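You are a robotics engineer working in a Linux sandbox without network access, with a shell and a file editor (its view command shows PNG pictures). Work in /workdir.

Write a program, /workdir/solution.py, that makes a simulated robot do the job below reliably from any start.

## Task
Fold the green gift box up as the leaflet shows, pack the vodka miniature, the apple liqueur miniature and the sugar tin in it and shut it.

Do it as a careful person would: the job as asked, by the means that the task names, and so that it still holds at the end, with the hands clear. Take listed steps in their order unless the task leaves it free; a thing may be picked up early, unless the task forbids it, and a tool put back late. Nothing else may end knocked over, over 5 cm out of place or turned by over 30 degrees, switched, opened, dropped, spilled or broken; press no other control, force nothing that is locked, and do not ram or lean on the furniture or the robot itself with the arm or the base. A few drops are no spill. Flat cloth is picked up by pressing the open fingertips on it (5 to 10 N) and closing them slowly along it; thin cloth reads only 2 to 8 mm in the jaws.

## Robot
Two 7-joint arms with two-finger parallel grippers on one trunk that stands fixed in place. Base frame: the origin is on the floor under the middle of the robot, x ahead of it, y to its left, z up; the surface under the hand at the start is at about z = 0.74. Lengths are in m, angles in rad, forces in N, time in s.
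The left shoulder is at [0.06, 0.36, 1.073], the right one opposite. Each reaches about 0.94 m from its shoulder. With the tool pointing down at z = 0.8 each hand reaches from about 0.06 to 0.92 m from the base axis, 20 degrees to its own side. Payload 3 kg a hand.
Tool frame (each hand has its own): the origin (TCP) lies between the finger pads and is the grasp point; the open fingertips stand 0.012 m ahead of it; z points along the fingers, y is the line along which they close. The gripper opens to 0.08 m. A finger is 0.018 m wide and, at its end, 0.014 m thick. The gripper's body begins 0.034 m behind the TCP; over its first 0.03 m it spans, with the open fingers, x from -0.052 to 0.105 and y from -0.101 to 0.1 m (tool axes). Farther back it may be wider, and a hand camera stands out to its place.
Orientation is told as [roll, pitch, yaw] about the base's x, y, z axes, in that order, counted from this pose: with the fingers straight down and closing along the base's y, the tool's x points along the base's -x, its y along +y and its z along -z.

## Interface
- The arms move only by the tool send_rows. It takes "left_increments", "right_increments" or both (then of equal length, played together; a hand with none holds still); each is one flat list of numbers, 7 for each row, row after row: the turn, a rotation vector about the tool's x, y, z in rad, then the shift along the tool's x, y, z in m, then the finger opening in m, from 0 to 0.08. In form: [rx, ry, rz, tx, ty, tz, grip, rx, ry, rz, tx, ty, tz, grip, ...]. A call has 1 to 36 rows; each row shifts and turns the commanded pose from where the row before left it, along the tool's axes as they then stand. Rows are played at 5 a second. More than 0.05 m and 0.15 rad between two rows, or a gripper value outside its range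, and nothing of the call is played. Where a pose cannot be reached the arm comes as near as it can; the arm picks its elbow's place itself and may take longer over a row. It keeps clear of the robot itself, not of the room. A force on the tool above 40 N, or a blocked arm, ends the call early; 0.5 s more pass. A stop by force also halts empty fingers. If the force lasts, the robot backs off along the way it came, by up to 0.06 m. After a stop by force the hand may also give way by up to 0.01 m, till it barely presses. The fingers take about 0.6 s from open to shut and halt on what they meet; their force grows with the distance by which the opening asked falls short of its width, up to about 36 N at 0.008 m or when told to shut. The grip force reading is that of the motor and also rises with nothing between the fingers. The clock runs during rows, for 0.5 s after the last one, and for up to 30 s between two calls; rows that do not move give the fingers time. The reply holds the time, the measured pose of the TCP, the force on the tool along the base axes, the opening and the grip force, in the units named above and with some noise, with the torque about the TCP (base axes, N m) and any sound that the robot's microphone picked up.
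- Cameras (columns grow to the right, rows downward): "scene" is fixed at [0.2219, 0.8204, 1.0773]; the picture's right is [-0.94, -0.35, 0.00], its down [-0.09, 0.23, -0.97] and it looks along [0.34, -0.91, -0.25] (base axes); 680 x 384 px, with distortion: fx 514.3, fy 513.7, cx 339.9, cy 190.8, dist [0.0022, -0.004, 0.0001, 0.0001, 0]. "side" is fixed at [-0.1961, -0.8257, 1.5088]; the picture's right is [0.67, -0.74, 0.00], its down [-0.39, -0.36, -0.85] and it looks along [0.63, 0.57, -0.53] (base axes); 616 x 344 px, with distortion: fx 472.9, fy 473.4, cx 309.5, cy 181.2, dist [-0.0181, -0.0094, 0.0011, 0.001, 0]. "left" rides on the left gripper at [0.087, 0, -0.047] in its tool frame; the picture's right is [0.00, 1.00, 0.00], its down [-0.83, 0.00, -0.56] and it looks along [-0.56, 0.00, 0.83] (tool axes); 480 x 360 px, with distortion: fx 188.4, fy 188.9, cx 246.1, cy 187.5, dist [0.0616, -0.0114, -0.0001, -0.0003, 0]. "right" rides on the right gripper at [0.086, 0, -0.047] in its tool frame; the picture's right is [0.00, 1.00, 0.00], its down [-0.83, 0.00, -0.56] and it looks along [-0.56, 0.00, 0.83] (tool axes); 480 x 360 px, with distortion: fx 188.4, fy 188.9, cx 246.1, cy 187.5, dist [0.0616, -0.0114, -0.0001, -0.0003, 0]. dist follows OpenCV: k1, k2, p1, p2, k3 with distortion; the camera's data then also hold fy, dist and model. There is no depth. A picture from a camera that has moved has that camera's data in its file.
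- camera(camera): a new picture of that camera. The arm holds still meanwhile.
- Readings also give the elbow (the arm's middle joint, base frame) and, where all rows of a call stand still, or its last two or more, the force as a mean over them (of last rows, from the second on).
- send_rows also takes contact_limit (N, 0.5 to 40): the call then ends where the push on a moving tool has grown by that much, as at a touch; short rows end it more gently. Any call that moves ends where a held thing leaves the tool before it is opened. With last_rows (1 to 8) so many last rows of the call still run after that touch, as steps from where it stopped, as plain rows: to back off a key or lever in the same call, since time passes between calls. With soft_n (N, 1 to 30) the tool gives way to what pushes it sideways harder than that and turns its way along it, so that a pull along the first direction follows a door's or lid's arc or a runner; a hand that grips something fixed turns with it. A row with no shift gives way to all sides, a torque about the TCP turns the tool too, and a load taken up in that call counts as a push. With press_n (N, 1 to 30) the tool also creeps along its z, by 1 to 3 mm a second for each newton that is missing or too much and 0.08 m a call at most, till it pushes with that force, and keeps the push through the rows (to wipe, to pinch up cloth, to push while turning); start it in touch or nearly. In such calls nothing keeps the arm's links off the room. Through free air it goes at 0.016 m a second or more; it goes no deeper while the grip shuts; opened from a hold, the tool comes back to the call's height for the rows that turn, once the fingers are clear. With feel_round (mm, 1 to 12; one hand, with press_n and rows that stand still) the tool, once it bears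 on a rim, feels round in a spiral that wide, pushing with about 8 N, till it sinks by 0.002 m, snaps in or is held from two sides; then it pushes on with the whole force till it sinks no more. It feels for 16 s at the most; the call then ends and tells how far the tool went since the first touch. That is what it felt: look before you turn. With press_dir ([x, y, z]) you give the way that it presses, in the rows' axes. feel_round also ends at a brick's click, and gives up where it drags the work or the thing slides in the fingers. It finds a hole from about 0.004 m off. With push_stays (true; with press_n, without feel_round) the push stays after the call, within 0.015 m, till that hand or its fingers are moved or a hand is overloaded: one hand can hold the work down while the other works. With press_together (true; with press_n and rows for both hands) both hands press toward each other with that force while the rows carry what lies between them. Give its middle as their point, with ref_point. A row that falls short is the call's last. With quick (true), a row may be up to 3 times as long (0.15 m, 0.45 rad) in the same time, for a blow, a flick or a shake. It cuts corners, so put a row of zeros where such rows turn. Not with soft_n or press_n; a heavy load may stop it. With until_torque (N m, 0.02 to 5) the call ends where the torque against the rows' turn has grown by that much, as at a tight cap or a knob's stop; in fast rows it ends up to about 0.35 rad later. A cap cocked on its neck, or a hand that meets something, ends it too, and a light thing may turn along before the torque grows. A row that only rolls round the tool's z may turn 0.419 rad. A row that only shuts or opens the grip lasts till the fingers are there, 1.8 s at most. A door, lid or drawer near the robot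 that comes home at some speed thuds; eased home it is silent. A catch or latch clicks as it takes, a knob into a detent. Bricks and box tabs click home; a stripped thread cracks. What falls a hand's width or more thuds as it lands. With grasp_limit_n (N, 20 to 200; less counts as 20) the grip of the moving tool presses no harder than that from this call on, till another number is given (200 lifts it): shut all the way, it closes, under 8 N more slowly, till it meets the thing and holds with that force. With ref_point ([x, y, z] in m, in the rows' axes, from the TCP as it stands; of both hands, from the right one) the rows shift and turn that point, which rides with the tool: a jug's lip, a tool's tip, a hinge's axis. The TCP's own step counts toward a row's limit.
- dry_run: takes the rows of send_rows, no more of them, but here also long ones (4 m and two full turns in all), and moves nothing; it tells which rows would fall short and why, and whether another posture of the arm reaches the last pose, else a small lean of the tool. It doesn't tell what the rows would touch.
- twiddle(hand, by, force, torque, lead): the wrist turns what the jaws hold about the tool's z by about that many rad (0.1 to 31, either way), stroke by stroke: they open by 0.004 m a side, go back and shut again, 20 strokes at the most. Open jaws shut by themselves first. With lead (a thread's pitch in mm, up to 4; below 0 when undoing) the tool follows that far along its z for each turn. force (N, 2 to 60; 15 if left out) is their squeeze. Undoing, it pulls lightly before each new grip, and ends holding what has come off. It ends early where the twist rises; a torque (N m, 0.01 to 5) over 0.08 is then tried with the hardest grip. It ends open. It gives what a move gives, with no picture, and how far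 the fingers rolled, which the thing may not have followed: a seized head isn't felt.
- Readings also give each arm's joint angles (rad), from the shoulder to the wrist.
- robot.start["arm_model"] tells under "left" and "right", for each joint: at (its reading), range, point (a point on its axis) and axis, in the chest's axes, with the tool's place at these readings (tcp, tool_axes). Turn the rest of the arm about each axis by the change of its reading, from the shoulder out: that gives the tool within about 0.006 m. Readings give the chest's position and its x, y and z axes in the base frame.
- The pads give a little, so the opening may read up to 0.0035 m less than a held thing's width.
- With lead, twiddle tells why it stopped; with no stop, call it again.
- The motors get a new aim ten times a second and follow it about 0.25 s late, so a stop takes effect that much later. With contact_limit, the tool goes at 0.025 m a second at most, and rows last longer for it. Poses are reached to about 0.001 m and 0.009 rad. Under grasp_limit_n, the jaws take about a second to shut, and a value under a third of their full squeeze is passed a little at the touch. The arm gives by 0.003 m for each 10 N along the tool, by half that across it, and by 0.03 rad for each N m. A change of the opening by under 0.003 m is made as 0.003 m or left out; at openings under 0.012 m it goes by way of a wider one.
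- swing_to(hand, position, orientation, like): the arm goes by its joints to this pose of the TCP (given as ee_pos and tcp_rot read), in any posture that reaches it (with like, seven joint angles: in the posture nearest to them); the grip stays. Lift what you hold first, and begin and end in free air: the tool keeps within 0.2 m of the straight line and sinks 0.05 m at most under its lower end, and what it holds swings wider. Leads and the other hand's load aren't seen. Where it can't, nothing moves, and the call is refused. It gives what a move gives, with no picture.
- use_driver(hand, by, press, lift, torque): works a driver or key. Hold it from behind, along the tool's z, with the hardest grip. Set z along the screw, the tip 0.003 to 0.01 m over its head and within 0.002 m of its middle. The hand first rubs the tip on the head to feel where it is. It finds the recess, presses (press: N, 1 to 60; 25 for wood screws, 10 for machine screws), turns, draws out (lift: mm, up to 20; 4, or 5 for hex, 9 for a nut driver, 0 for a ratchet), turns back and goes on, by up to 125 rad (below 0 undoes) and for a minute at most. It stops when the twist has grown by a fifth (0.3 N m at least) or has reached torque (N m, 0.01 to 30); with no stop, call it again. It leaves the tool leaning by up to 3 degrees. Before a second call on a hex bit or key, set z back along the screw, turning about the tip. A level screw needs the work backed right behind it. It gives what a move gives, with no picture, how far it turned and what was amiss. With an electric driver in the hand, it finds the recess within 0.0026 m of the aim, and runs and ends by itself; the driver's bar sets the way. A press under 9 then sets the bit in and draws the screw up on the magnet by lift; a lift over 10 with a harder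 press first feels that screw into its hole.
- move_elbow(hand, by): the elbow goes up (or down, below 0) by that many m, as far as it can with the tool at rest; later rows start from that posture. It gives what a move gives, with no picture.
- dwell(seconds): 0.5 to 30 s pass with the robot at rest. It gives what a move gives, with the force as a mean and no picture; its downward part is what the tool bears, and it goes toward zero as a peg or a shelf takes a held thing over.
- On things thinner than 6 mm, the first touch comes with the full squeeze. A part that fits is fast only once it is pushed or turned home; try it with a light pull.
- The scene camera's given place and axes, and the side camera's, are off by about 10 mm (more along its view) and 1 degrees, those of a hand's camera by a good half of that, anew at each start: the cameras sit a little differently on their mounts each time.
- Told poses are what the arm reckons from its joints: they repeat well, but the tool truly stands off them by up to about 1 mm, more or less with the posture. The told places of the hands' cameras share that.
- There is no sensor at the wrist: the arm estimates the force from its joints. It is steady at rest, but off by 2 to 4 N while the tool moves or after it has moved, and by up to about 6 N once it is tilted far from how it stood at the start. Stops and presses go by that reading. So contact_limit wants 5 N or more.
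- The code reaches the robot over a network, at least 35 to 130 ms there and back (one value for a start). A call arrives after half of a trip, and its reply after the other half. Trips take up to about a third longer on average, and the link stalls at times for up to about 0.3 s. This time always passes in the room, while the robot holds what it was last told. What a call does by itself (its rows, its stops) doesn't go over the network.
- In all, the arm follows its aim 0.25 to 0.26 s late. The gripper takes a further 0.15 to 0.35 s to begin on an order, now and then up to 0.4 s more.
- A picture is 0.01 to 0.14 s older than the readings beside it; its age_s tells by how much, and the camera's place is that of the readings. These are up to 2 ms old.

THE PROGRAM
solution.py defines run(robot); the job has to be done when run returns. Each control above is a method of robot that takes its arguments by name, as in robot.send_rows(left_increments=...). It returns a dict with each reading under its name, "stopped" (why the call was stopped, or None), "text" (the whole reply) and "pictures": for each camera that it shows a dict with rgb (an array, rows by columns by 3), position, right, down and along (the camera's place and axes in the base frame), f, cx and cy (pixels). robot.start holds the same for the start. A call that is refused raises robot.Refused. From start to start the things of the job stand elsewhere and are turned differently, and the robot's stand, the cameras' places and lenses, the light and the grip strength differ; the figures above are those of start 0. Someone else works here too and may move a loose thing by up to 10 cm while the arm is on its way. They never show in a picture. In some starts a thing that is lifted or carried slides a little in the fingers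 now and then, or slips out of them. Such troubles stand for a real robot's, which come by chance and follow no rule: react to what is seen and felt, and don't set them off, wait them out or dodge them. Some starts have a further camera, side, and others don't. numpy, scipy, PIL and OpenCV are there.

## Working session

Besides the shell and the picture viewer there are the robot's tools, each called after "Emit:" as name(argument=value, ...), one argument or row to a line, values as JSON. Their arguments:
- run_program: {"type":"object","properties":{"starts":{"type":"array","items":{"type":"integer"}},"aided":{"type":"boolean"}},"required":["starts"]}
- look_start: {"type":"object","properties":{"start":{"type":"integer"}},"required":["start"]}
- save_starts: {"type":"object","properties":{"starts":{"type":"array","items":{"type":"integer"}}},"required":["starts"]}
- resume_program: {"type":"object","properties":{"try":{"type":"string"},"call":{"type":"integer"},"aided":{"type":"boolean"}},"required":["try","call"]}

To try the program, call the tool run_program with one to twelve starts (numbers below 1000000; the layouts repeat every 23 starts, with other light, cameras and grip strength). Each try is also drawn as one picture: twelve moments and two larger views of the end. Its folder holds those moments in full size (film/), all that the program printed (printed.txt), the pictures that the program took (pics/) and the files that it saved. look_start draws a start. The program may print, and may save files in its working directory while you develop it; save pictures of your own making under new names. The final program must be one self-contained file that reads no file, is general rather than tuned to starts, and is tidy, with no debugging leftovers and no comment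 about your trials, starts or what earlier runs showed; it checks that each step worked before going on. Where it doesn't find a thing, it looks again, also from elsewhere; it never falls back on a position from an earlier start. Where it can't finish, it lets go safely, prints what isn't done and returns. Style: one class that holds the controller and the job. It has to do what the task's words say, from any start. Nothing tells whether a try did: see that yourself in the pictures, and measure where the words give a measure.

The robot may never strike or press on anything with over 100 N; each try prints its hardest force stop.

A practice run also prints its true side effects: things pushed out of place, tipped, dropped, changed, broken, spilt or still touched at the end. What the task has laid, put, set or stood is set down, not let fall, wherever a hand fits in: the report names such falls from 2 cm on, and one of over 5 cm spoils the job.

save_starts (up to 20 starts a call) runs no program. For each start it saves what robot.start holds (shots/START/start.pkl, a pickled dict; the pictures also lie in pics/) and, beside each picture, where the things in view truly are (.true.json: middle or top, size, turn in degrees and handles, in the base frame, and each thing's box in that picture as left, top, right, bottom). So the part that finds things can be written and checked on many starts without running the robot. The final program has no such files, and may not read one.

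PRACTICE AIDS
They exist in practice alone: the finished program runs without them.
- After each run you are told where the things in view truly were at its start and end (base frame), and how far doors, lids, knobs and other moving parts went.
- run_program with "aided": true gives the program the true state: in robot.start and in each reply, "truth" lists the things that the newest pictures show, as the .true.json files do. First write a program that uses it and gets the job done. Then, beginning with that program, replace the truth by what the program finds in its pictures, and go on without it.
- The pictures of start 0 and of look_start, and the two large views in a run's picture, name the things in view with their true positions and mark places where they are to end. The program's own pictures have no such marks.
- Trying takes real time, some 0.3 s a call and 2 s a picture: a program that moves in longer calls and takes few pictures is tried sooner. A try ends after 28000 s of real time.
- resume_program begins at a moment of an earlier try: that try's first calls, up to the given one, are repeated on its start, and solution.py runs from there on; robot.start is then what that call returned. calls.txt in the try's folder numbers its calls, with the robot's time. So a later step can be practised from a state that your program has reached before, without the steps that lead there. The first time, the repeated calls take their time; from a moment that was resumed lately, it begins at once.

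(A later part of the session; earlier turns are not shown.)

Emit:
run_program(
  starts=[205,206,207,208,209,210],
)

```text
start 205: the program ran to its end; ended at 908 s after 436 calls; force stops 0; side effects: none; picture: runs/077_start205/film.png
truly, at the start (base frame, m): green gift box middle [0.533, -0.091, 0.741], turned -124.0 degrees; vodka miniature middle [0.319, -0.316, 0.75], turned -153.0 degrees; green gift box inside top [0.536, -0.093, 0.743], turned -124.0 degrees; apple liqueur miniature middle [0.455, -0.368, 0.75], turned 140.0 degrees; sugar tin middle [0.716, 0.215, 0.749], turned 1.0 degrees; green gift box left inner wall middle [0.648, 0.078, 0.741], turned to 0.0 degrees (shut 90.0, open 0.0); green gift box right inner wall middle [0.418, -0.259, 0.741], turned to 0.0 degrees (shut 90.0, open 0.0); green gift box right wall top middle [0.437, -0.231, 0.741], turned to 0.0 degrees (shut 90.0, open 0.0); green gift box left wall top middle [0.629, 0.049, 0.741], turned to 0.0 degrees (shut 90.0, open 0.0); green gift box right outer wall middle [0.457, -0.202, 0.741], turned to 0.0 degrees (shut 90.0, open 0.0); green gift box right back ear middle [0.537, -0.248, 0.741], turned to 0.0 degrees (shut 90.0, open 0.0); green gift box left outer wall middle [0.609, 0.02, 0.741], turned to 0.0 degrees (shut 90.0, open 0.0); green gift box left front ear middle [0.529, 0.066, 0.741], turned to -0.0 degrees (shut 90.0, open 0.0); green gift box right front ear middle [0.385, -0.144, 0.741], turned to -0.0 degrees (shut 90.0, open 0.0); green gift box left back ear middle [0.681, -0.038, 0.741], turned to 0.0 degrees (shut 90.0, open 0.0); green gift box right lid wing middle [0.621, -0.291, 0.741], turned to 0.0 degrees (shut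 90.0, open 0.0)
truly, at the end (base frame, m): green gift box middle [0.475, 0.012, 0.741], turned -87.0 degrees; vodka miniature middle [0.472, 0.061, 0.753], turned 94.0 degrees; green gift box inside top [0.479, 0.012, 0.743], turned -87.0 degrees; apple liqueur miniature middle [0.478, -0.037, 0.753], turned 93.0 degrees; sugar tin middle [0.474, 0.012, 0.752], turned 7.0 degrees; green gift box left wall top middle [0.47, 0.112, 0.805], turned to 80.5 degrees (shut 90.0, open 0.0); green gift box left outer wall middle [0.47, 0.115, 0.773], turned to 89.6 degrees (shut 90.0, open 0.0); green gift box left inner wall middle [0.47, 0.108, 0.775], turned to 98.7 degrees (shut 90.0, open 0.0); green gift box left lid wing middle [0.471, 0.104, 0.779], turned to 89.6 degrees (shut 90.0, open 0.0); green gift box left front ear middle [0.436, 0.11, 0.772], turned to 89.5 degrees (shut 90.0, open 0.0); green gift box left back ear middle [0.504, 0.113, 0.771], turned to 89.6 degrees (shut 90.0, open 0.0); green gift box right wall top middle [0.479, -0.088, 0.805], turned to 80.1 degrees (shut 90.0, open 0.0); green gift box lid middle [0.475, 0.012, 0.802], turned to 91.1 degrees (shut 90.0, open 0.0); green gift box tuck flap middle [0.416, 0.009, 0.772], turned to 88.5 degrees (shut 90.0, open 0.0); green gift box front wall middle [0.413, 0.009, 0.773], turned to 89.2 degrees (shut 90.0, open 0.0); green gift box back wall middle [0.535, 0.014, 0.773], turned to 91.1 degrees (shut 90.0, open 0.0)
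truly, parts that move: green gift box left inner wall turns from 90 (shut) to 0 (open) degrees: 0 at the start, -1 to 117.8 on the way, 98.7 at the end; green gift box right inner wall turns from 90 (shut) to 0 (open) degrees: 0 at the start, -1.2 to 119.7 on the way, 99.2 at the end; green gift box right wall top turns from 90 (shut) to 0 (open) degrees: 0 at the start, -1.8 to 99.3 on the way, 80.1 at the end; green gift box left wall top turns from 90 (shut) to 0 (open) degrees: 0 at the start, -1.6 to 99.1 on the way, 80.5 at the end; green gift box right outer wall turns from 90 (shut) to 0 (open) degrees: 0 at the start, -8.5 to 90.4 on the way, 89.6 at the end; green gift box right back ear turns from 90 (shut) to 0 (open) degrees: 0 at the start, 0 to 148 on the way, 89.6 at the end; green gift box left outer wall turns from 90 (shut) to 0 (open) degrees: 0 at the start, -7.2 to 90.4 on the way, 89.6 at the end; green gift box left front ear turns from 90 (shut) to 0 (open) degrees: -0 at the start, -31.4 to 146.3 on the way, 89.5 at the end
The box is folded, packed and shut.

start 206: the program ran to its end; ended at 910 s after 434 calls; force stops 0; side effects: none; picture: runs/077_start206/film.png
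truly, at the start (base frame, m): green gift box middle [0.477, 0.067, 0.741], turned -93.0 degrees; vodka miniature middle [0.439, -0.247, 0.75], turned -108.0 degrees; green gift box inside top [0.481, 0.067, 0.743], turned -93.0 degrees; apple liqueur miniature middle [0.673, -0.192, 0.75], turned 126.0 degrees; sugar tin middle [0.775, 0.191, 0.749], turned -144.0 degrees; green gift box right inner wall middle [0.465, -0.137, 0.741], turned to 0.0 degrees (shut 90.0, open 0.0); green gift box right wall top middle [0.467, -0.103, 0.741], turned to 0.0 degrees (shut 90.0, open 0.0); green gift box right back ear middle [0.561, -0.066, 0.741], turned to 0.0 degrees (shut 90.0, open 0.0); green gift box left outer wall middle [0.485, 0.202, 0.741], turned to 0.0 degrees (shut 90.0, open 0.0); green gift box left wall top middle [0.487, 0.236, 0.741], turned to 0.0 degrees (shut 90.0, open 0.0); green gift box left inner wall middle [0.489, 0.271, 0.741], turned to 0.0 degrees (shut 90.0, open 0.0); green gift box right outer wall middle [0.469, -0.068, 0.741], turned to 0.0 degrees (shut 90.0, open 0.0); green gift box left back ear middle [0.576, 0.189, 0.741], turned to 0.0 degrees (shut 90.0, open 0.0); green gift box right lid wing middle [0.655, -0.059, 0.741], turned to 0.0 degrees (shut 90.0, open 0.0); green gift box left front ear middle [0.393, 0.199, 0.741], turned to -0.0 degrees (shut 90.0, open 0.0); green gift box back wall middle [0.57, 0.061, 0.741], turned to -0.0 degrees (shut 90.0, open 0.0)
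truly, at the end (base frame, m): green gift box middle [0.447, 0.06, 0.741], turned -86.0 degrees; vodka miniature middle [0.443, 0.11, 0.753], turned -85.0 degrees; green gift box inside top [0.451, 0.06, 0.743], turned -86.0 degrees; sugar tin middle [0.447, 0.06, 0.752], turned -144.0 degrees; green gift box left wall top middle [0.44, 0.16, 0.805], turned to 80.7 degrees (shut 90.0, open 0.0); green gift box left outer wall middle [0.439, 0.163, 0.773], turned to 89.6 degrees (shut 90.0, open 0.0); green gift box left inner wall middle [0.44, 0.156, 0.775], turned to 98.5 degrees (shut 90.0, open 0.0); green gift box left lid wing middle [0.44, 0.152, 0.779], turned to 90.5 degrees (shut 90.0, open 0.0); green gift box left front ear middle [0.405, 0.157, 0.772], turned to 89.5 degrees (shut 90.0, open 0.0); green gift box left back ear middle [0.473, 0.162, 0.771], turned to 89.6 degrees (shut 90.0, open 0.0); green gift box lid middle [0.448, 0.06, 0.802], turned to 91.0 degrees (shut 90.0, open 0.0); green gift box right wall top middle [0.455, -0.04, 0.805], turned to 80.8 degrees (shut 90.0, open 0.0); green gift box tuck flap middle [0.388, 0.056, 0.772], turned to 88.6 degrees (shut 90.0, open 0.0); green gift box front wall middle [0.385, 0.055, 0.773], turned to 89.2 degrees (shut 90.0, open 0.0); green gift box back wall middle [0.508, 0.065, 0.773], turned to 91.2 degrees (shut 90.0, open 0.0); green gift box right outer wall middle [0.455, -0.043, 0.773], turned to 89.6 degrees (shut 90.0, open 0.0)
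truly, parts that move: green gift box right inner wall turns from 90 (shut) to 0 (open) degrees: 0 at the start, -1.1 to 110.6 on the way, 98.5 at the end; green gift box right wall top turns from 90 (shut) to 0 (open) degrees: 0 at the start, -1.7 to 99.5 on the way, 80.8 at the end; green gift box right back ear turns from 90 (shut) to 0 (open) degrees: 0 at the start, 0 to 146.4 on the way, 89.5 at the end; green gift box left outer wall turns from 90 (shut) to 0 (open) degrees: 0 at the start, -7.3 to 90.4 on the way, 89.6 at the end; green gift box left wall top turns from 90 (shut) to 0 (open) degrees: 0 at the start, -1.8 to 99.2 on the way, 80.7 at the end; green gift box left inner wall turns from 90 (shut) to 0 (open) degrees: 0 at the start, -1.2 to 110.1 on the way, 98.5 at the end; green gift box right outer wall turns from 90 (shut) to 0 (open) degrees: 0 at the start, -8 to 90.4 on the way, 89.6 at the end; green gift box left back ear turns from 90 (shut) to 0 (open) degrees: 0 at the start, 0 to 146 on the way, 89.6 at the end
Could not fold the right ears in: stopped in row 8 (left hand): the held thing left the tool; the commanded pose is now the measured one
The box is folded, packed and shut.

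start 207: the program ran to its end; ended at 970 s after 458 calls; force stops 0; side effects: none; picture: runs/077_start207/film.png
truly, at the start (base frame, m): green gift box middle [0.609, 0.087, 0.741], turned 177.0 degrees; vodka miniature middle [0.418, -0.301, 0.75], turned 7.0 degrees; green gift box inside top [0.609, 0.083, 0.743], turned 177.0 degrees; apple liqueur miniature middle [0.411, -0.168, 0.75], turned 66.0 degrees; sugar tin middle [0.715, 0.314, 0.749], turned -162.0 degrees; green gift box tuck flap middle [0.597, -0.185, 0.741], turned to -0.0 degrees (shut 90.0, open 0.0); green gift box right lid wing middle [0.485, -0.093, 0.741], turned to 0.0 degrees (shut 90.0, open 0.0); green gift box lid middle [0.6, -0.098, 0.741], turned to -0.0 degrees (shut 90.0, open 0.0); green gift box right front ear middle [0.486, 0.184, 0.741], turned to -0.0 degrees (shut 90.0, open 0.0); green gift box right back ear middle [0.477, 0.001, 0.741], turned to 0.0 degrees (shut 90.0, open 0.0); green gift box back wall middle [0.605, -0.006, 0.741], turned to -0.0 degrees (shut 90.0, open 0.0); green gift box front wall middle [0.613, 0.179, 0.741], turned to 0.0 degrees (shut 90.0, open 0.0); green gift box left lid wing middle [0.716, -0.104, 0.741], turned to 0.0 degrees (shut 90.0, open 0.0); green gift box right outer wall middle [0.474, 0.093, 0.741], turned to 0.0 degrees (shut 90.0, open 0.0); green gift box right wall top middle [0.439, 0.094, 0.741], turned to 0.0 degrees (shut 90.0, open 0.0); green gift box right inner wall middle [0.405, 0.096, 0.741], turned to 0.0 degrees (shut 90.0, open 0.0)
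truly, at the end (base frame, m): green gift box middle [0.532, 0.1, 0.741], turned -96.0 degrees; vodka miniature middle [0.539, 0.15, 0.753], turned -98.0 degrees; green gift box inside top [0.536, 0.1, 0.743], turned -96.0 degrees; apple liqueur miniature middle [0.528, 0.053, 0.753], turned 84.0 degrees; sugar tin middle [0.531, 0.1, 0.752], turned -169.0 degrees; green gift box left wall top middle [0.543, 0.2, 0.805], turned to 81.0 degrees (shut 90.0, open 0.0); green gift box left outer wall middle [0.543, 0.203, 0.773], turned to 89.6 degrees (shut 90.0, open 0.0); green gift box left lid wing middle [0.542, 0.192, 0.779], turned to 89.3 degrees (shut 90.0, open 0.0); green gift box left inner wall middle [0.543, 0.196, 0.775], turned to 98.2 degrees (shut 90.0, open 0.0); green gift box left front ear middle [0.509, 0.203, 0.772], turned to 89.5 degrees (shut 90.0, open 0.0); green gift box left back ear middle [0.576, 0.196, 0.771], turned to 89.6 degrees (shut 90.0, open 0.0); green gift box lid middle [0.532, 0.1, 0.802], turned to 91.1 degrees (shut 90.0, open 0.0); green gift box right wall top middle [0.521, 0.001, 0.805], turned to 81.4 degrees (shut 90.0, open 0.0); green gift box tuck flap middle [0.473, 0.107, 0.772], turned to 88.5 degrees (shut 90.0, open 0.0); green gift box front wall middle [0.47, 0.107, 0.773], turned to 89.2 degrees (shut 90.0, open 0.0); green gift box back wall middle [0.592, 0.093, 0.773], turned to 91.1 degrees (shut 90.0, open 0.0)
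truly, parts that move: green gift box tuck flap turns from 90 (shut) to 0 (open) degrees: -0 at the start, -0.9 to 111.7 on the way, 88.5 at the end; green gift box right lid wing turns from 90 (shut) to 0 (open) degrees: 0 at the start, 0 to 150 on the way, 89.1 at the end; green gift box lid turns from 90 (shut) to 0 (open) degrees: -0 at the start, -4.8 to 91.1 on the way, 91.1 at the end; green gift box right front ear turns from 90 (shut) to 0 (open) degrees: -0 at the start, -27.8 to 146.3 on the way, 89.5 at the end; green gift box right back ear turns from 90 (shut) to 0 (open) degrees: 0 at the start, 0 to 146 on the way, 89.5 at the end; green gift box back wall turns from 90 (shut) to 0 (open) degrees: -0 at the start, -0.1 to 91.2 on the way, 91.1 at the end; green gift box front wall turns from 90 (shut) to 0 (open) degrees: 0 at the start, 0 to 148.2 on the way, 89.2 at the end; green gift box left lid wing turns from 90 (shut) to 0 (open) degrees: 0 at the start, -0.1 to 151 on the way, 89.3 at the end
The box is folded, packed and shut.

start 208: the program ran to its end; ended at 881 s after 411 calls; force stops 0; side effects: none; picture: runs/077_start208/film.png
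truly, at the start (base frame, m): green gift box middle [0.481, 0.028, 0.741], turned -110.0 degrees; vodka miniature middle [0.439, -0.273, 0.75], turned -91.0 degrees; green gift box inside top [0.484, 0.026, 0.743], turned -110.0 degrees; apple liqueur miniature middle [0.665, -0.228, 0.75], turned 94.0 degrees; sugar tin middle [0.6, 0.35, 0.749], turned 74.0 degrees; green gift box left wall top middle [0.537, 0.188, 0.741], turned to 0.0 degrees (shut 90.0, open 0.0); green gift box left outer wall middle [0.526, 0.155, 0.741], turned to 0.0 degrees (shut 90.0, open 0.0); green gift box left inner wall middle [0.549, 0.22, 0.741], turned to 0.0 degrees (shut 90.0, open 0.0); green gift box left back ear middle [0.61, 0.117, 0.741], turned to 0.0 degrees (shut 90.0, open 0.0); green gift box left front ear middle [0.437, 0.178, 0.741], turned to -0.0 degrees (shut 90.0, open 0.0); green gift box right inner wall middle [0.412, -0.165, 0.741], turned to 0.0 degrees (shut 90.0, open 0.0); green gift box right back ear middle [0.524, -0.123, 0.741], turned to 0.0 degrees (shut 90.0, open 0.0); green gift box back wall middle [0.568, -0.004, 0.741], turned to -0.0 degrees (shut 90.0, open 0.0); green gift box right wall top middle [0.424, -0.133, 0.741], turned to 0.0 degrees (shut 90.0, open 0.0); green gift box left lid wing middle [0.694, 0.074, 0.741], turned to 0.0 degrees (shut 90.0, open 0.0); green gift box front wall middle [0.393, 0.059, 0.741], turned to 0.0 degrees (shut 90.0, open 0.0)
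truly, at the end (base frame, m): green gift box middle [0.476, 0.031, 0.741], turned -88.0 degrees; vodka miniature middle [0.473, 0.08, 0.753], turned -88.0 degrees; green gift box inside top [0.48, 0.031, 0.743], turned -88.0 degrees; apple liqueur miniature middle [0.478, -0.017, 0.753], turned 93.0 degrees; sugar tin middle [0.477, 0.03, 0.752], turned 76.0 degrees; green gift box left wall top middle [0.473, 0.131, 0.805], turned to 81.3 degrees (shut 90.0, open 0.0); green gift box left outer wall middle [0.472, 0.134, 0.773], turned to 89.6 degrees (shut 90.0, open 0.0); green gift box left inner wall middle [0.473, 0.127, 0.775], turned to 98.0 degrees (shut 90.0, open 0.0); green gift box left lid wing middle [0.473, 0.122, 0.779], turned to 91.7 degrees (shut 90.0, open 0.0); green gift box left front ear middle [0.438, 0.129, 0.772], turned to 89.5 degrees (shut 90.0, open 0.0); green gift box left back ear middle [0.506, 0.132, 0.771], turned to 89.6 degrees (shut 90.0, open 0.0); green gift box lid middle [0.477, 0.031, 0.802], turned to 91.1 degrees (shut 90.0, open 0.0); green gift box right wall top middle [0.48, -0.069, 0.805], turned to 81.7 degrees (shut 90.0, open 0.0); green gift box tuck flap middle [0.418, 0.028, 0.772], turned to 88.5 degrees (shut 90.0, open 0.0); green gift box front wall middle [0.415, 0.028, 0.773], turned to 89.3 degrees (shut 90.0, open 0.0); green gift box back wall middle [0.537, 0.033, 0.773], turned to 91.1 degrees (shut 90.0, open 0.0)
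truly, parts that move: green gift box left wall top turns from 90 (shut) to 0 (open) degrees: 0 at the start, -1.6 to 99.2 on the way, 81.3 at the end; green gift box left outer wall turns from 90 (shut) to 0 (open) degrees: 0 at the start, -7.5 to 90.4 on the way, 89.6 at the end; green gift box left inner wall turns from 90 (shut) to 0 (open) degrees: 0 at the start, -1 to 112.5 on the way, 98 at the end; green gift box left back ear turns from 90 (shut) to 0 (open) degrees: 0 at the start, 0 to 147.7 on the way, 89.6 at the end; green gift box left front ear turns from 90 (shut) to 0 (open) degrees: -0 at the start, -28.1 to 147.4 on the way, 89.5 at the end; green gift box right inner wall turns from 90 (shut) to 0 (open) degrees: 0 at the start, -1 to 112.6 on the way, 97.6 at the end; green gift box right back ear turns from 90 (shut) to 0 (open) degrees: 0 at the start, 0 to 145.9 on the way, 89.5 at the end; green gift box back wall turns from 90 (shut) to 0 (open) degrees: -0 at the start, -0.3 to 91.2 on the way, 91.1 at the end
The box is folded, packed and shut.

start 209: the program ran to its end; ended at 926 s after 436 calls; force stops 0; side effects: none; picture: runs/077_start209/film.png
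truly, at the start (base frame, m): green gift box middle [0.47, 0.023, 0.741], turned -105.0 degrees; vodka miniature middle [0.373, -0.278, 0.75], turned 15.0 degrees; green gift box inside top [0.474, 0.022, 0.743], turned -105.0 degrees; apple liqueur miniature middle [0.631, -0.281, 0.75], turned -87.0 degrees; sugar tin middle [0.729, 0.198, 0.749], turned 7.0 degrees; green gift box right lid wing middle [0.618, -0.137, 0.741], turned to 0.0 degrees (shut 90.0, open 0.0); green gift box right back ear middle [0.525, -0.124, 0.741], turned to 0.0 degrees (shut 90.0, open 0.0); green gift box right inner wall middle [0.416, -0.173, 0.741], turned to 0.0 degrees (shut 90.0, open 0.0); green gift box right wall top middle [0.425, -0.14, 0.741], turned to 0.0 degrees (shut 90.0, open 0.0); green gift box left wall top middle [0.514, 0.187, 0.741], turned to 0.0 degrees (shut 90.0, open 0.0); green gift box left outer wall middle [0.505, 0.154, 0.741], turned to 0.0 degrees (shut 90.0, open 0.0); green gift box left inner wall middle [0.523, 0.22, 0.741], turned to 0.0 degrees (shut 90.0, open 0.0); green gift box left front ear middle [0.415, 0.17, 0.741], turned to -0.0 degrees (shut 90.0, open 0.0); green gift box right outer wall middle [0.434, -0.107, 0.741], turned to 0.0 degrees (shut 90.0, open 0.0); green gift box left back ear middle [0.592, 0.122, 0.741], turned to 0.0 degrees (shut 90.0, open 0.0); green gift box front wall middle [0.38, 0.048, 0.741], turned to 0.0 degrees (shut 90.0, open 0.0)
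truly, at the end (base frame, m): green gift box middle [0.476, -0.004, 0.741], turned -84.0 degrees; vodka miniature middle [0.47, 0.045, 0.753], turned -84.0 degrees; green gift box inside top [0.48, -0.003, 0.743], turned -84.0 degrees; apple liqueur miniature middle [0.48, -0.053, 0.753], turned -84.0 degrees; sugar tin middle [0.474, -0.005, 0.752], turned 65.0 degrees; green gift box left wall top middle [0.465, 0.096, 0.805], turned to 86.2 degrees (shut 90.0, open 0.0); green gift box left outer wall middle [0.465, 0.099, 0.773], turned to 89.6 degrees (shut 90.0, open 0.0); green gift box left lid wing middle [0.466, 0.088, 0.779], turned to 89.9 degrees (shut 90.0, open 0.0); green gift box left inner wall middle [0.466, 0.092, 0.774], turned to 93.1 degrees (shut 90.0, open 0.0); green gift box left front ear middle [0.431, 0.092, 0.772], turned to 89.5 degrees (shut 90.0, open 0.0); green gift box left back ear middle [0.498, 0.099, 0.771], turned to 89.6 degrees (shut 90.0, open 0.0); green gift box lid middle [0.476, -0.004, 0.802], turned to 91.0 degrees (shut 90.0, open 0.0); green gift box right wall top middle [0.486, -0.103, 0.805], turned to 80.6 degrees (shut 90.0, open 0.0); green gift box tuck flap middle [0.417, -0.01, 0.772], turned to 88.6 degrees (shut 90.0, open 0.0); green gift box front wall middle [0.414, -0.01, 0.773], turned to 89.2 degrees (shut 90.0, open 0.0); green gift box back wall middle [0.536, 0.003, 0.773], turned to 91.2 degrees (shut 90.0, open 0.0)
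truly, parts that move: green gift box right lid wing turns from 90 (shut) to 0 (open) degrees: 0 at the start, 0 to 151.7 on the way, 89.6 at the end; green gift box right back ear turns from 90 (shut) to 0 (open) degrees: 0 at the start, 0 to 146 on the way, 89.5 at the end; green gift box right inner wall turns from 90 (shut) to 0 (open) degrees: 0 at the start, -1.1 to 111.3 on the way, 98.7 at the end; green gift box right wall top turns from 90 (shut) to 0 (open) degrees: 0 at the start, -1.7 to 98.9 on the way, 80.6 at the end; green gift box left wall top turns from 90 (shut) to 0 (open) degrees: 0 at the start, -1.7 to 99 on the way, 86.2 at the end; green gift box left outer wall turns from 90 (shut) to 0 (open) degrees: 0 at the start, -7.3 to 90.4 on the way, 89.6 at the end; green gift box left inner wall turns from 90 (shut) to 0 (open) degrees: 0 at the start, -1.1 to 112.6 on the way, 93.1 at the end; green gift box left front ear turns from 90 (shut) to 0 (open) degrees: -0 at the start, -28.6 to 145.9 on the way, 89.5 at the end
Could not pack the sugar tin: stopped in row 18 (left hand): the held thing left the tool; the commanded pose is now the measured one
The box is folded, packed and shut.

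start 210: the program ran to its end; ended at 1029 s after 498 calls; force stops 0; side effects: none; picture: runs/077_start210/film.png
truly, at the start (base frame, m): green gift box middle [0.383, -0.113, 0.741], turned -93.0 degrees; vodka miniature middle [0.303, -0.418, 0.75], turned 75.0 degrees; green gift box inside top [0.387, -0.114, 0.743], turned -93.0 degrees; apple liqueur miniature middle [0.514, -0.389, 0.75], turned 63.0 degrees; sugar tin middle [0.583, 0.087, 0.749], turned -23.0 degrees; green gift box left back ear middle [0.48, 0.01, 0.741], turned to 0.0 degrees (shut 90.0, open 0.0); green gift box left wall top middle [0.391, 0.056, 0.741], turned to 0.0 degrees (shut 90.0, open 0.0); green gift box left outer wall middle [0.389, 0.021, 0.741], turned to 0.0 degrees (shut 90.0, open 0.0); green gift box left lid wing middle [0.573, -0.007, 0.741], turned to 0.0 degrees (shut 90.0, open 0.0); green gift box left inner wall middle [0.392, 0.091, 0.741], turned to 0.0 degrees (shut 90.0, open 0.0); green gift box back wall middle [0.476, -0.118, 0.741], turned to -0.0 degrees (shut 90.0, open 0.0); green gift box lid middle [0.567, -0.122, 0.741], turned to -0.0 degrees (shut 90.0, open 0.0); green gift box left front ear middle [0.297, 0.018, 0.741], turned to -0.0 degrees (shut 90.0, open 0.0); green gift box right inner wall middle [0.373, -0.317, 0.741], turned to 0.0 degrees (shut 90.0, open 0.0); green gift box tuck flap middle [0.655, -0.126, 0.741], turned to -0.0 degrees (shut 90.0, open 0.0); green gift box right wall top middle [0.375, -0.283, 0.741], turned to 0.0 degrees (shut 90.0, open 0.0)
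truly, at the end (base frame, m): green gift box middle [0.469, 0.068, 0.741], turned -85.0 degrees; vodka miniature middle [0.465, 0.118, 0.753], turned 95.0 degrees; green gift box inside top [0.473, 0.069, 0.743], turned -85.0 degrees; apple liqueur miniature middle [0.473, 0.021, 0.753], turned 94.0 degrees; sugar tin middle [0.469, 0.068, 0.752], turned -18.0 degrees; green gift box left wall top middle [0.459, 0.168, 0.805], turned to 81.4 degrees (shut 90.0, open 0.0); green gift box left outer wall middle [0.459, 0.171, 0.773], turned to 89.6 degrees (shut 90.0, open 0.0); green gift box left inner wall middle [0.46, 0.164, 0.775], turned to 97.9 degrees (shut 90.0, open 0.0); green gift box left lid wing middle [0.461, 0.16, 0.779], turned to 91.2 degrees (shut 90.0, open 0.0); green gift box left front ear middle [0.425, 0.165, 0.772], turned to 89.5 degrees (shut 90.0, open 0.0); green gift box left back ear middle [0.493, 0.171, 0.771], turned to 89.6 degrees (shut 90.0, open 0.0); green gift box lid middle [0.469, 0.068, 0.802], turned to 91.1 degrees (shut 90.0, open 0.0); green gift box right wall top middle [0.478, -0.031, 0.805], turned to 80.1 degrees (shut 90.0, open 0.0); green gift box tuck flap middle [0.41, 0.063, 0.772], turned to 88.5 degrees (shut 90.0, open 0.0); green gift box front wall middle [0.407, 0.063, 0.773], turned to 89.3 degrees (shut 90.0, open 0.0); green gift box back wall middle [0.529, 0.074, 0.773], turned to 91.1 degrees (shut 90.0, open 0.0)
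truly, parts that move: green gift box left back ear turns from 90 (shut) to 0 (open) degrees: 0 at the start, 0 to 145.7 on the way, 89.6 at the end; green gift box left wall top turns from 90 (shut) to 0 (open) degrees: 0 at the start, -1.5 to 99.2 on the way, 81.4 at the end; green gift box left outer wall turns from 90 (shut) to 0 (open) degrees: 0 at the start, -7.4 to 90.4 on the way, 89.6 at the end; green gift box left lid wing turns from 90 (shut) to 0 (open) degrees: 0 at the start, 0 to 154.2 on the way, 91.2 at the end; green gift box left inner wall turns from 90 (shut) to 0 (open) degrees: 0 at the start, -1 to 114.9 on the way, 97.9 at the end; green gift box back wall turns from 90 (shut) to 0 (open) degrees: -0 at the start, -0 to 91.2 on the way, 91.1 at the end; green gift box lid turns from 90 (shut) to 0 (open) degrees: -0 at the start, -4.6 to 91.2 on the way, 91.1 at the end; green gift box left front ear turns from 90 (shut) to 0 (open) degrees: -0 at the start, -36.3 to 144.8 on the way, 89.5 at the end
Could not pack the vodka miniature: stopped in row 5 (right hand): the held thing left the tool; the commanded pose is now the measured one
The box is folded, packed and shut.
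```

View /workdir/runs/077_start206/film.png

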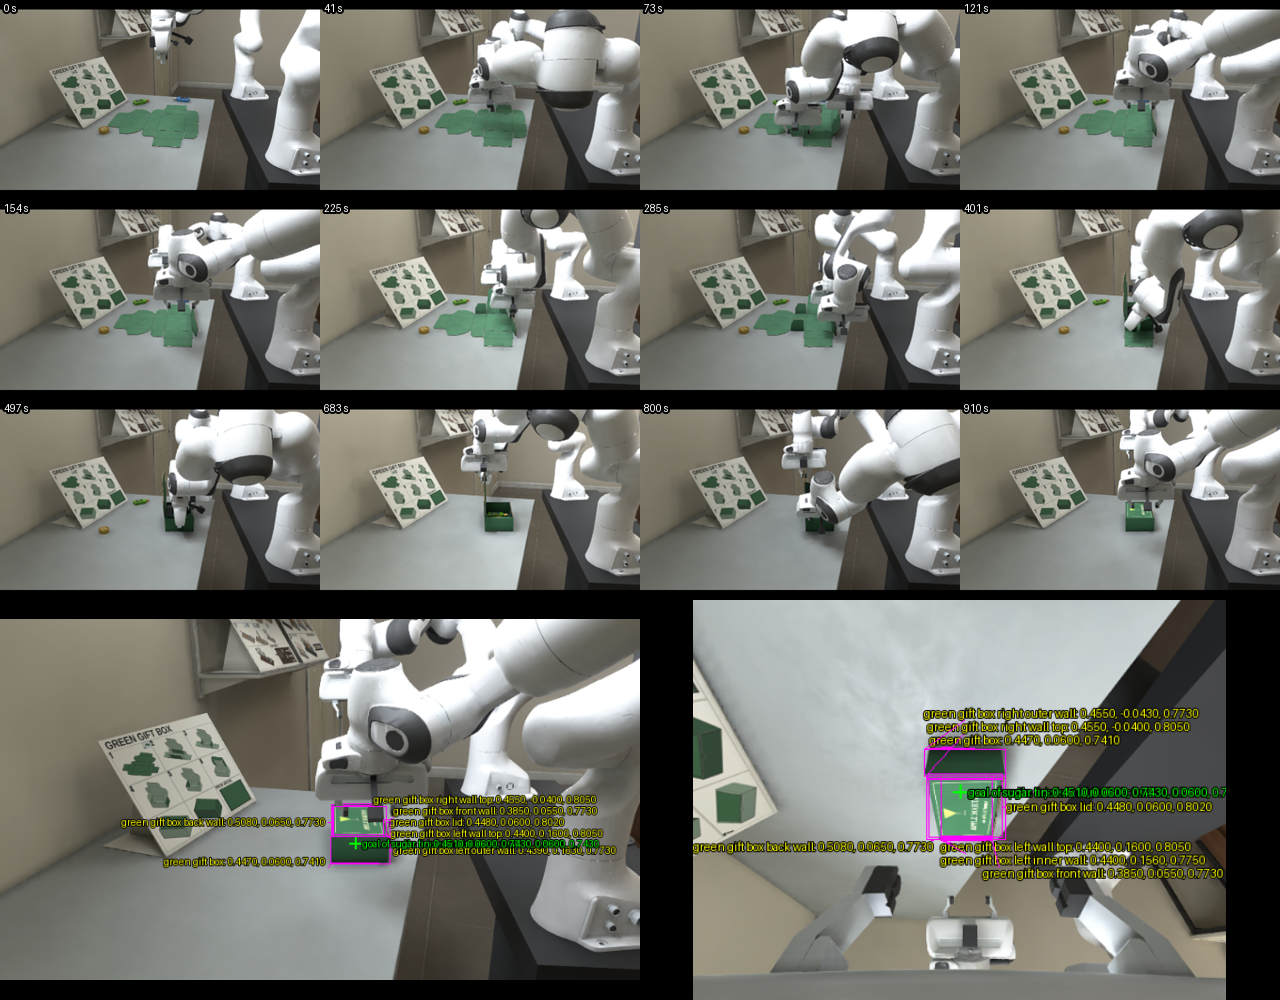

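```bash
cd /workdir; cat runs/077_start206/printed.txt; ls runs/077_start206/pics | tail -70 | tr '\n' ' '; cat dev/tools.py | head -30
```

```text
Could not fold the right ears in: stopped in row 8 (left hand): the held thing left the tool; the commanded pose is now the measured one
The box is folded, packed and shut.
334_right.json 334_right.png 338_left.json 338_left.png 339_right.json 339_right.png 340_left.json 340_left.png 341_right.json 341_right.png 346_left.json 346_left.png 348_left.json 348_left.png 353_left.json 353_left.png 354_right.json 354_right.png 355_left.json 355_left.png 361_left.json 361_left.png 369_left.json 369_left.png 370_right.json 370_right.png 374_left.json 374_left.png 375_right.json 375_right.png 388_left.json 388_left.png 389_right.json 389_right.png 401_left.json 401_left.png 402_right.json 402_right.png 406_left.json 406_left.png 407_right.json 407_right.png 420_left.json 420_left.png 421_right.json 421_right.png 432_left.json 432_left.png 433_right.json 433_right.png 437_left.json 437_left.png 438_right.json 438_right.png 450_left.json 450_left.png 451_right.json 451_right.png 455_left.json 455_left.png 456_right.json 456_right.png 470_left.json 470_left.png 471_right.json 471_right.png 484_left.json 484_left.png 485_right.json 485_right.png import cv2,numpy as np,glob,sys
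def project(p,P):
    d=np.asarray(P,float)-p['position']
    z=d@p['along']; x=d@p['right']/z; y=d@p['down']/z
    k1,k2,p1,p2,k3=p['dist']; r2=x*x+y*y; f=1+k1*r2+k2*r2*r2+k3*r2**3
    u=p['cx']+p['f']*(x*f+2*p1*x*y+p2*(r2+2*x*x)); v=p['cy']+p['fy']*(y*f+p1*(r2+2*y*y)+2*p2*x*y)
    bad=(z<=0.01)|(r2>3.5)
    return np.where(bad,-99,u),np.where(bad,-99,v)
def mont(files,out,cols=3,w=None,labels=True):
    ims=[cv2.imread(f) if isinstance(f,str) else f for f in files]
    w=w or 1800//cols
    ims=[cv2.resize(i,(w,int(i.shape[0]*w/i.shape[1])),interpolation=cv2.INTER_CUBIC) for i in ims]
    h=max(i.shape[0] for i in ims)
    ims=[np.pad(i,((0,h-i.shape[0]),(0,0),(0,0))) for i in ims]
    if labels:
        for i,f in zip(ims,files):
            if isinstance(f,str): cv2.putText(i,f.split('/')[-1][:-4],(5,18),0,0.55,(0,0,255),2)
    while len(ims)%cols: ims.append(ims[0]*0)
    cv2.imwrite(out,np.vstack([np.hstack(ims[i:i+cols]) for i in range(0,len(ims),cols)]))
if __name__=='__main__':
    # usage: tools.py run glob cols [width] [from] [to]
    run=sorted(glob.glob('/workdir/runs/*'))[-1] if sys.argv[1]=='last' else glob.glob('/workdir/runs/'+sys.argv[1]+'*')[0]
    fs=sorted(sum([glob.glob(run+'/'+g) for g in sys.argv[2].split(',')],[]))
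    a=int(sys.argv[5]) if len(sys.argv)>5 else 0; b=int(sys.argv[6]) if len(sys.argv)>6 else None
    print(run,len(fs))
    mont(fs[a:b],'/workdir/v/m.png',int(sys.argv[3]),int(sys.argv[4]) if len(sys.argv)>4 else None)
```

```bash
cd /workdir; python3 dev/tools.py 077_start206 'pics/361_left.png,pics/369_left.png,pics/370_right.png,pics/401_left.png,pics/402_right.png,pics/432_left.png,pics/433_right.png,pics/450_left.png,pics/451_right.png' 3 480
```

```text
/workdir/runs/077_start206 9
```

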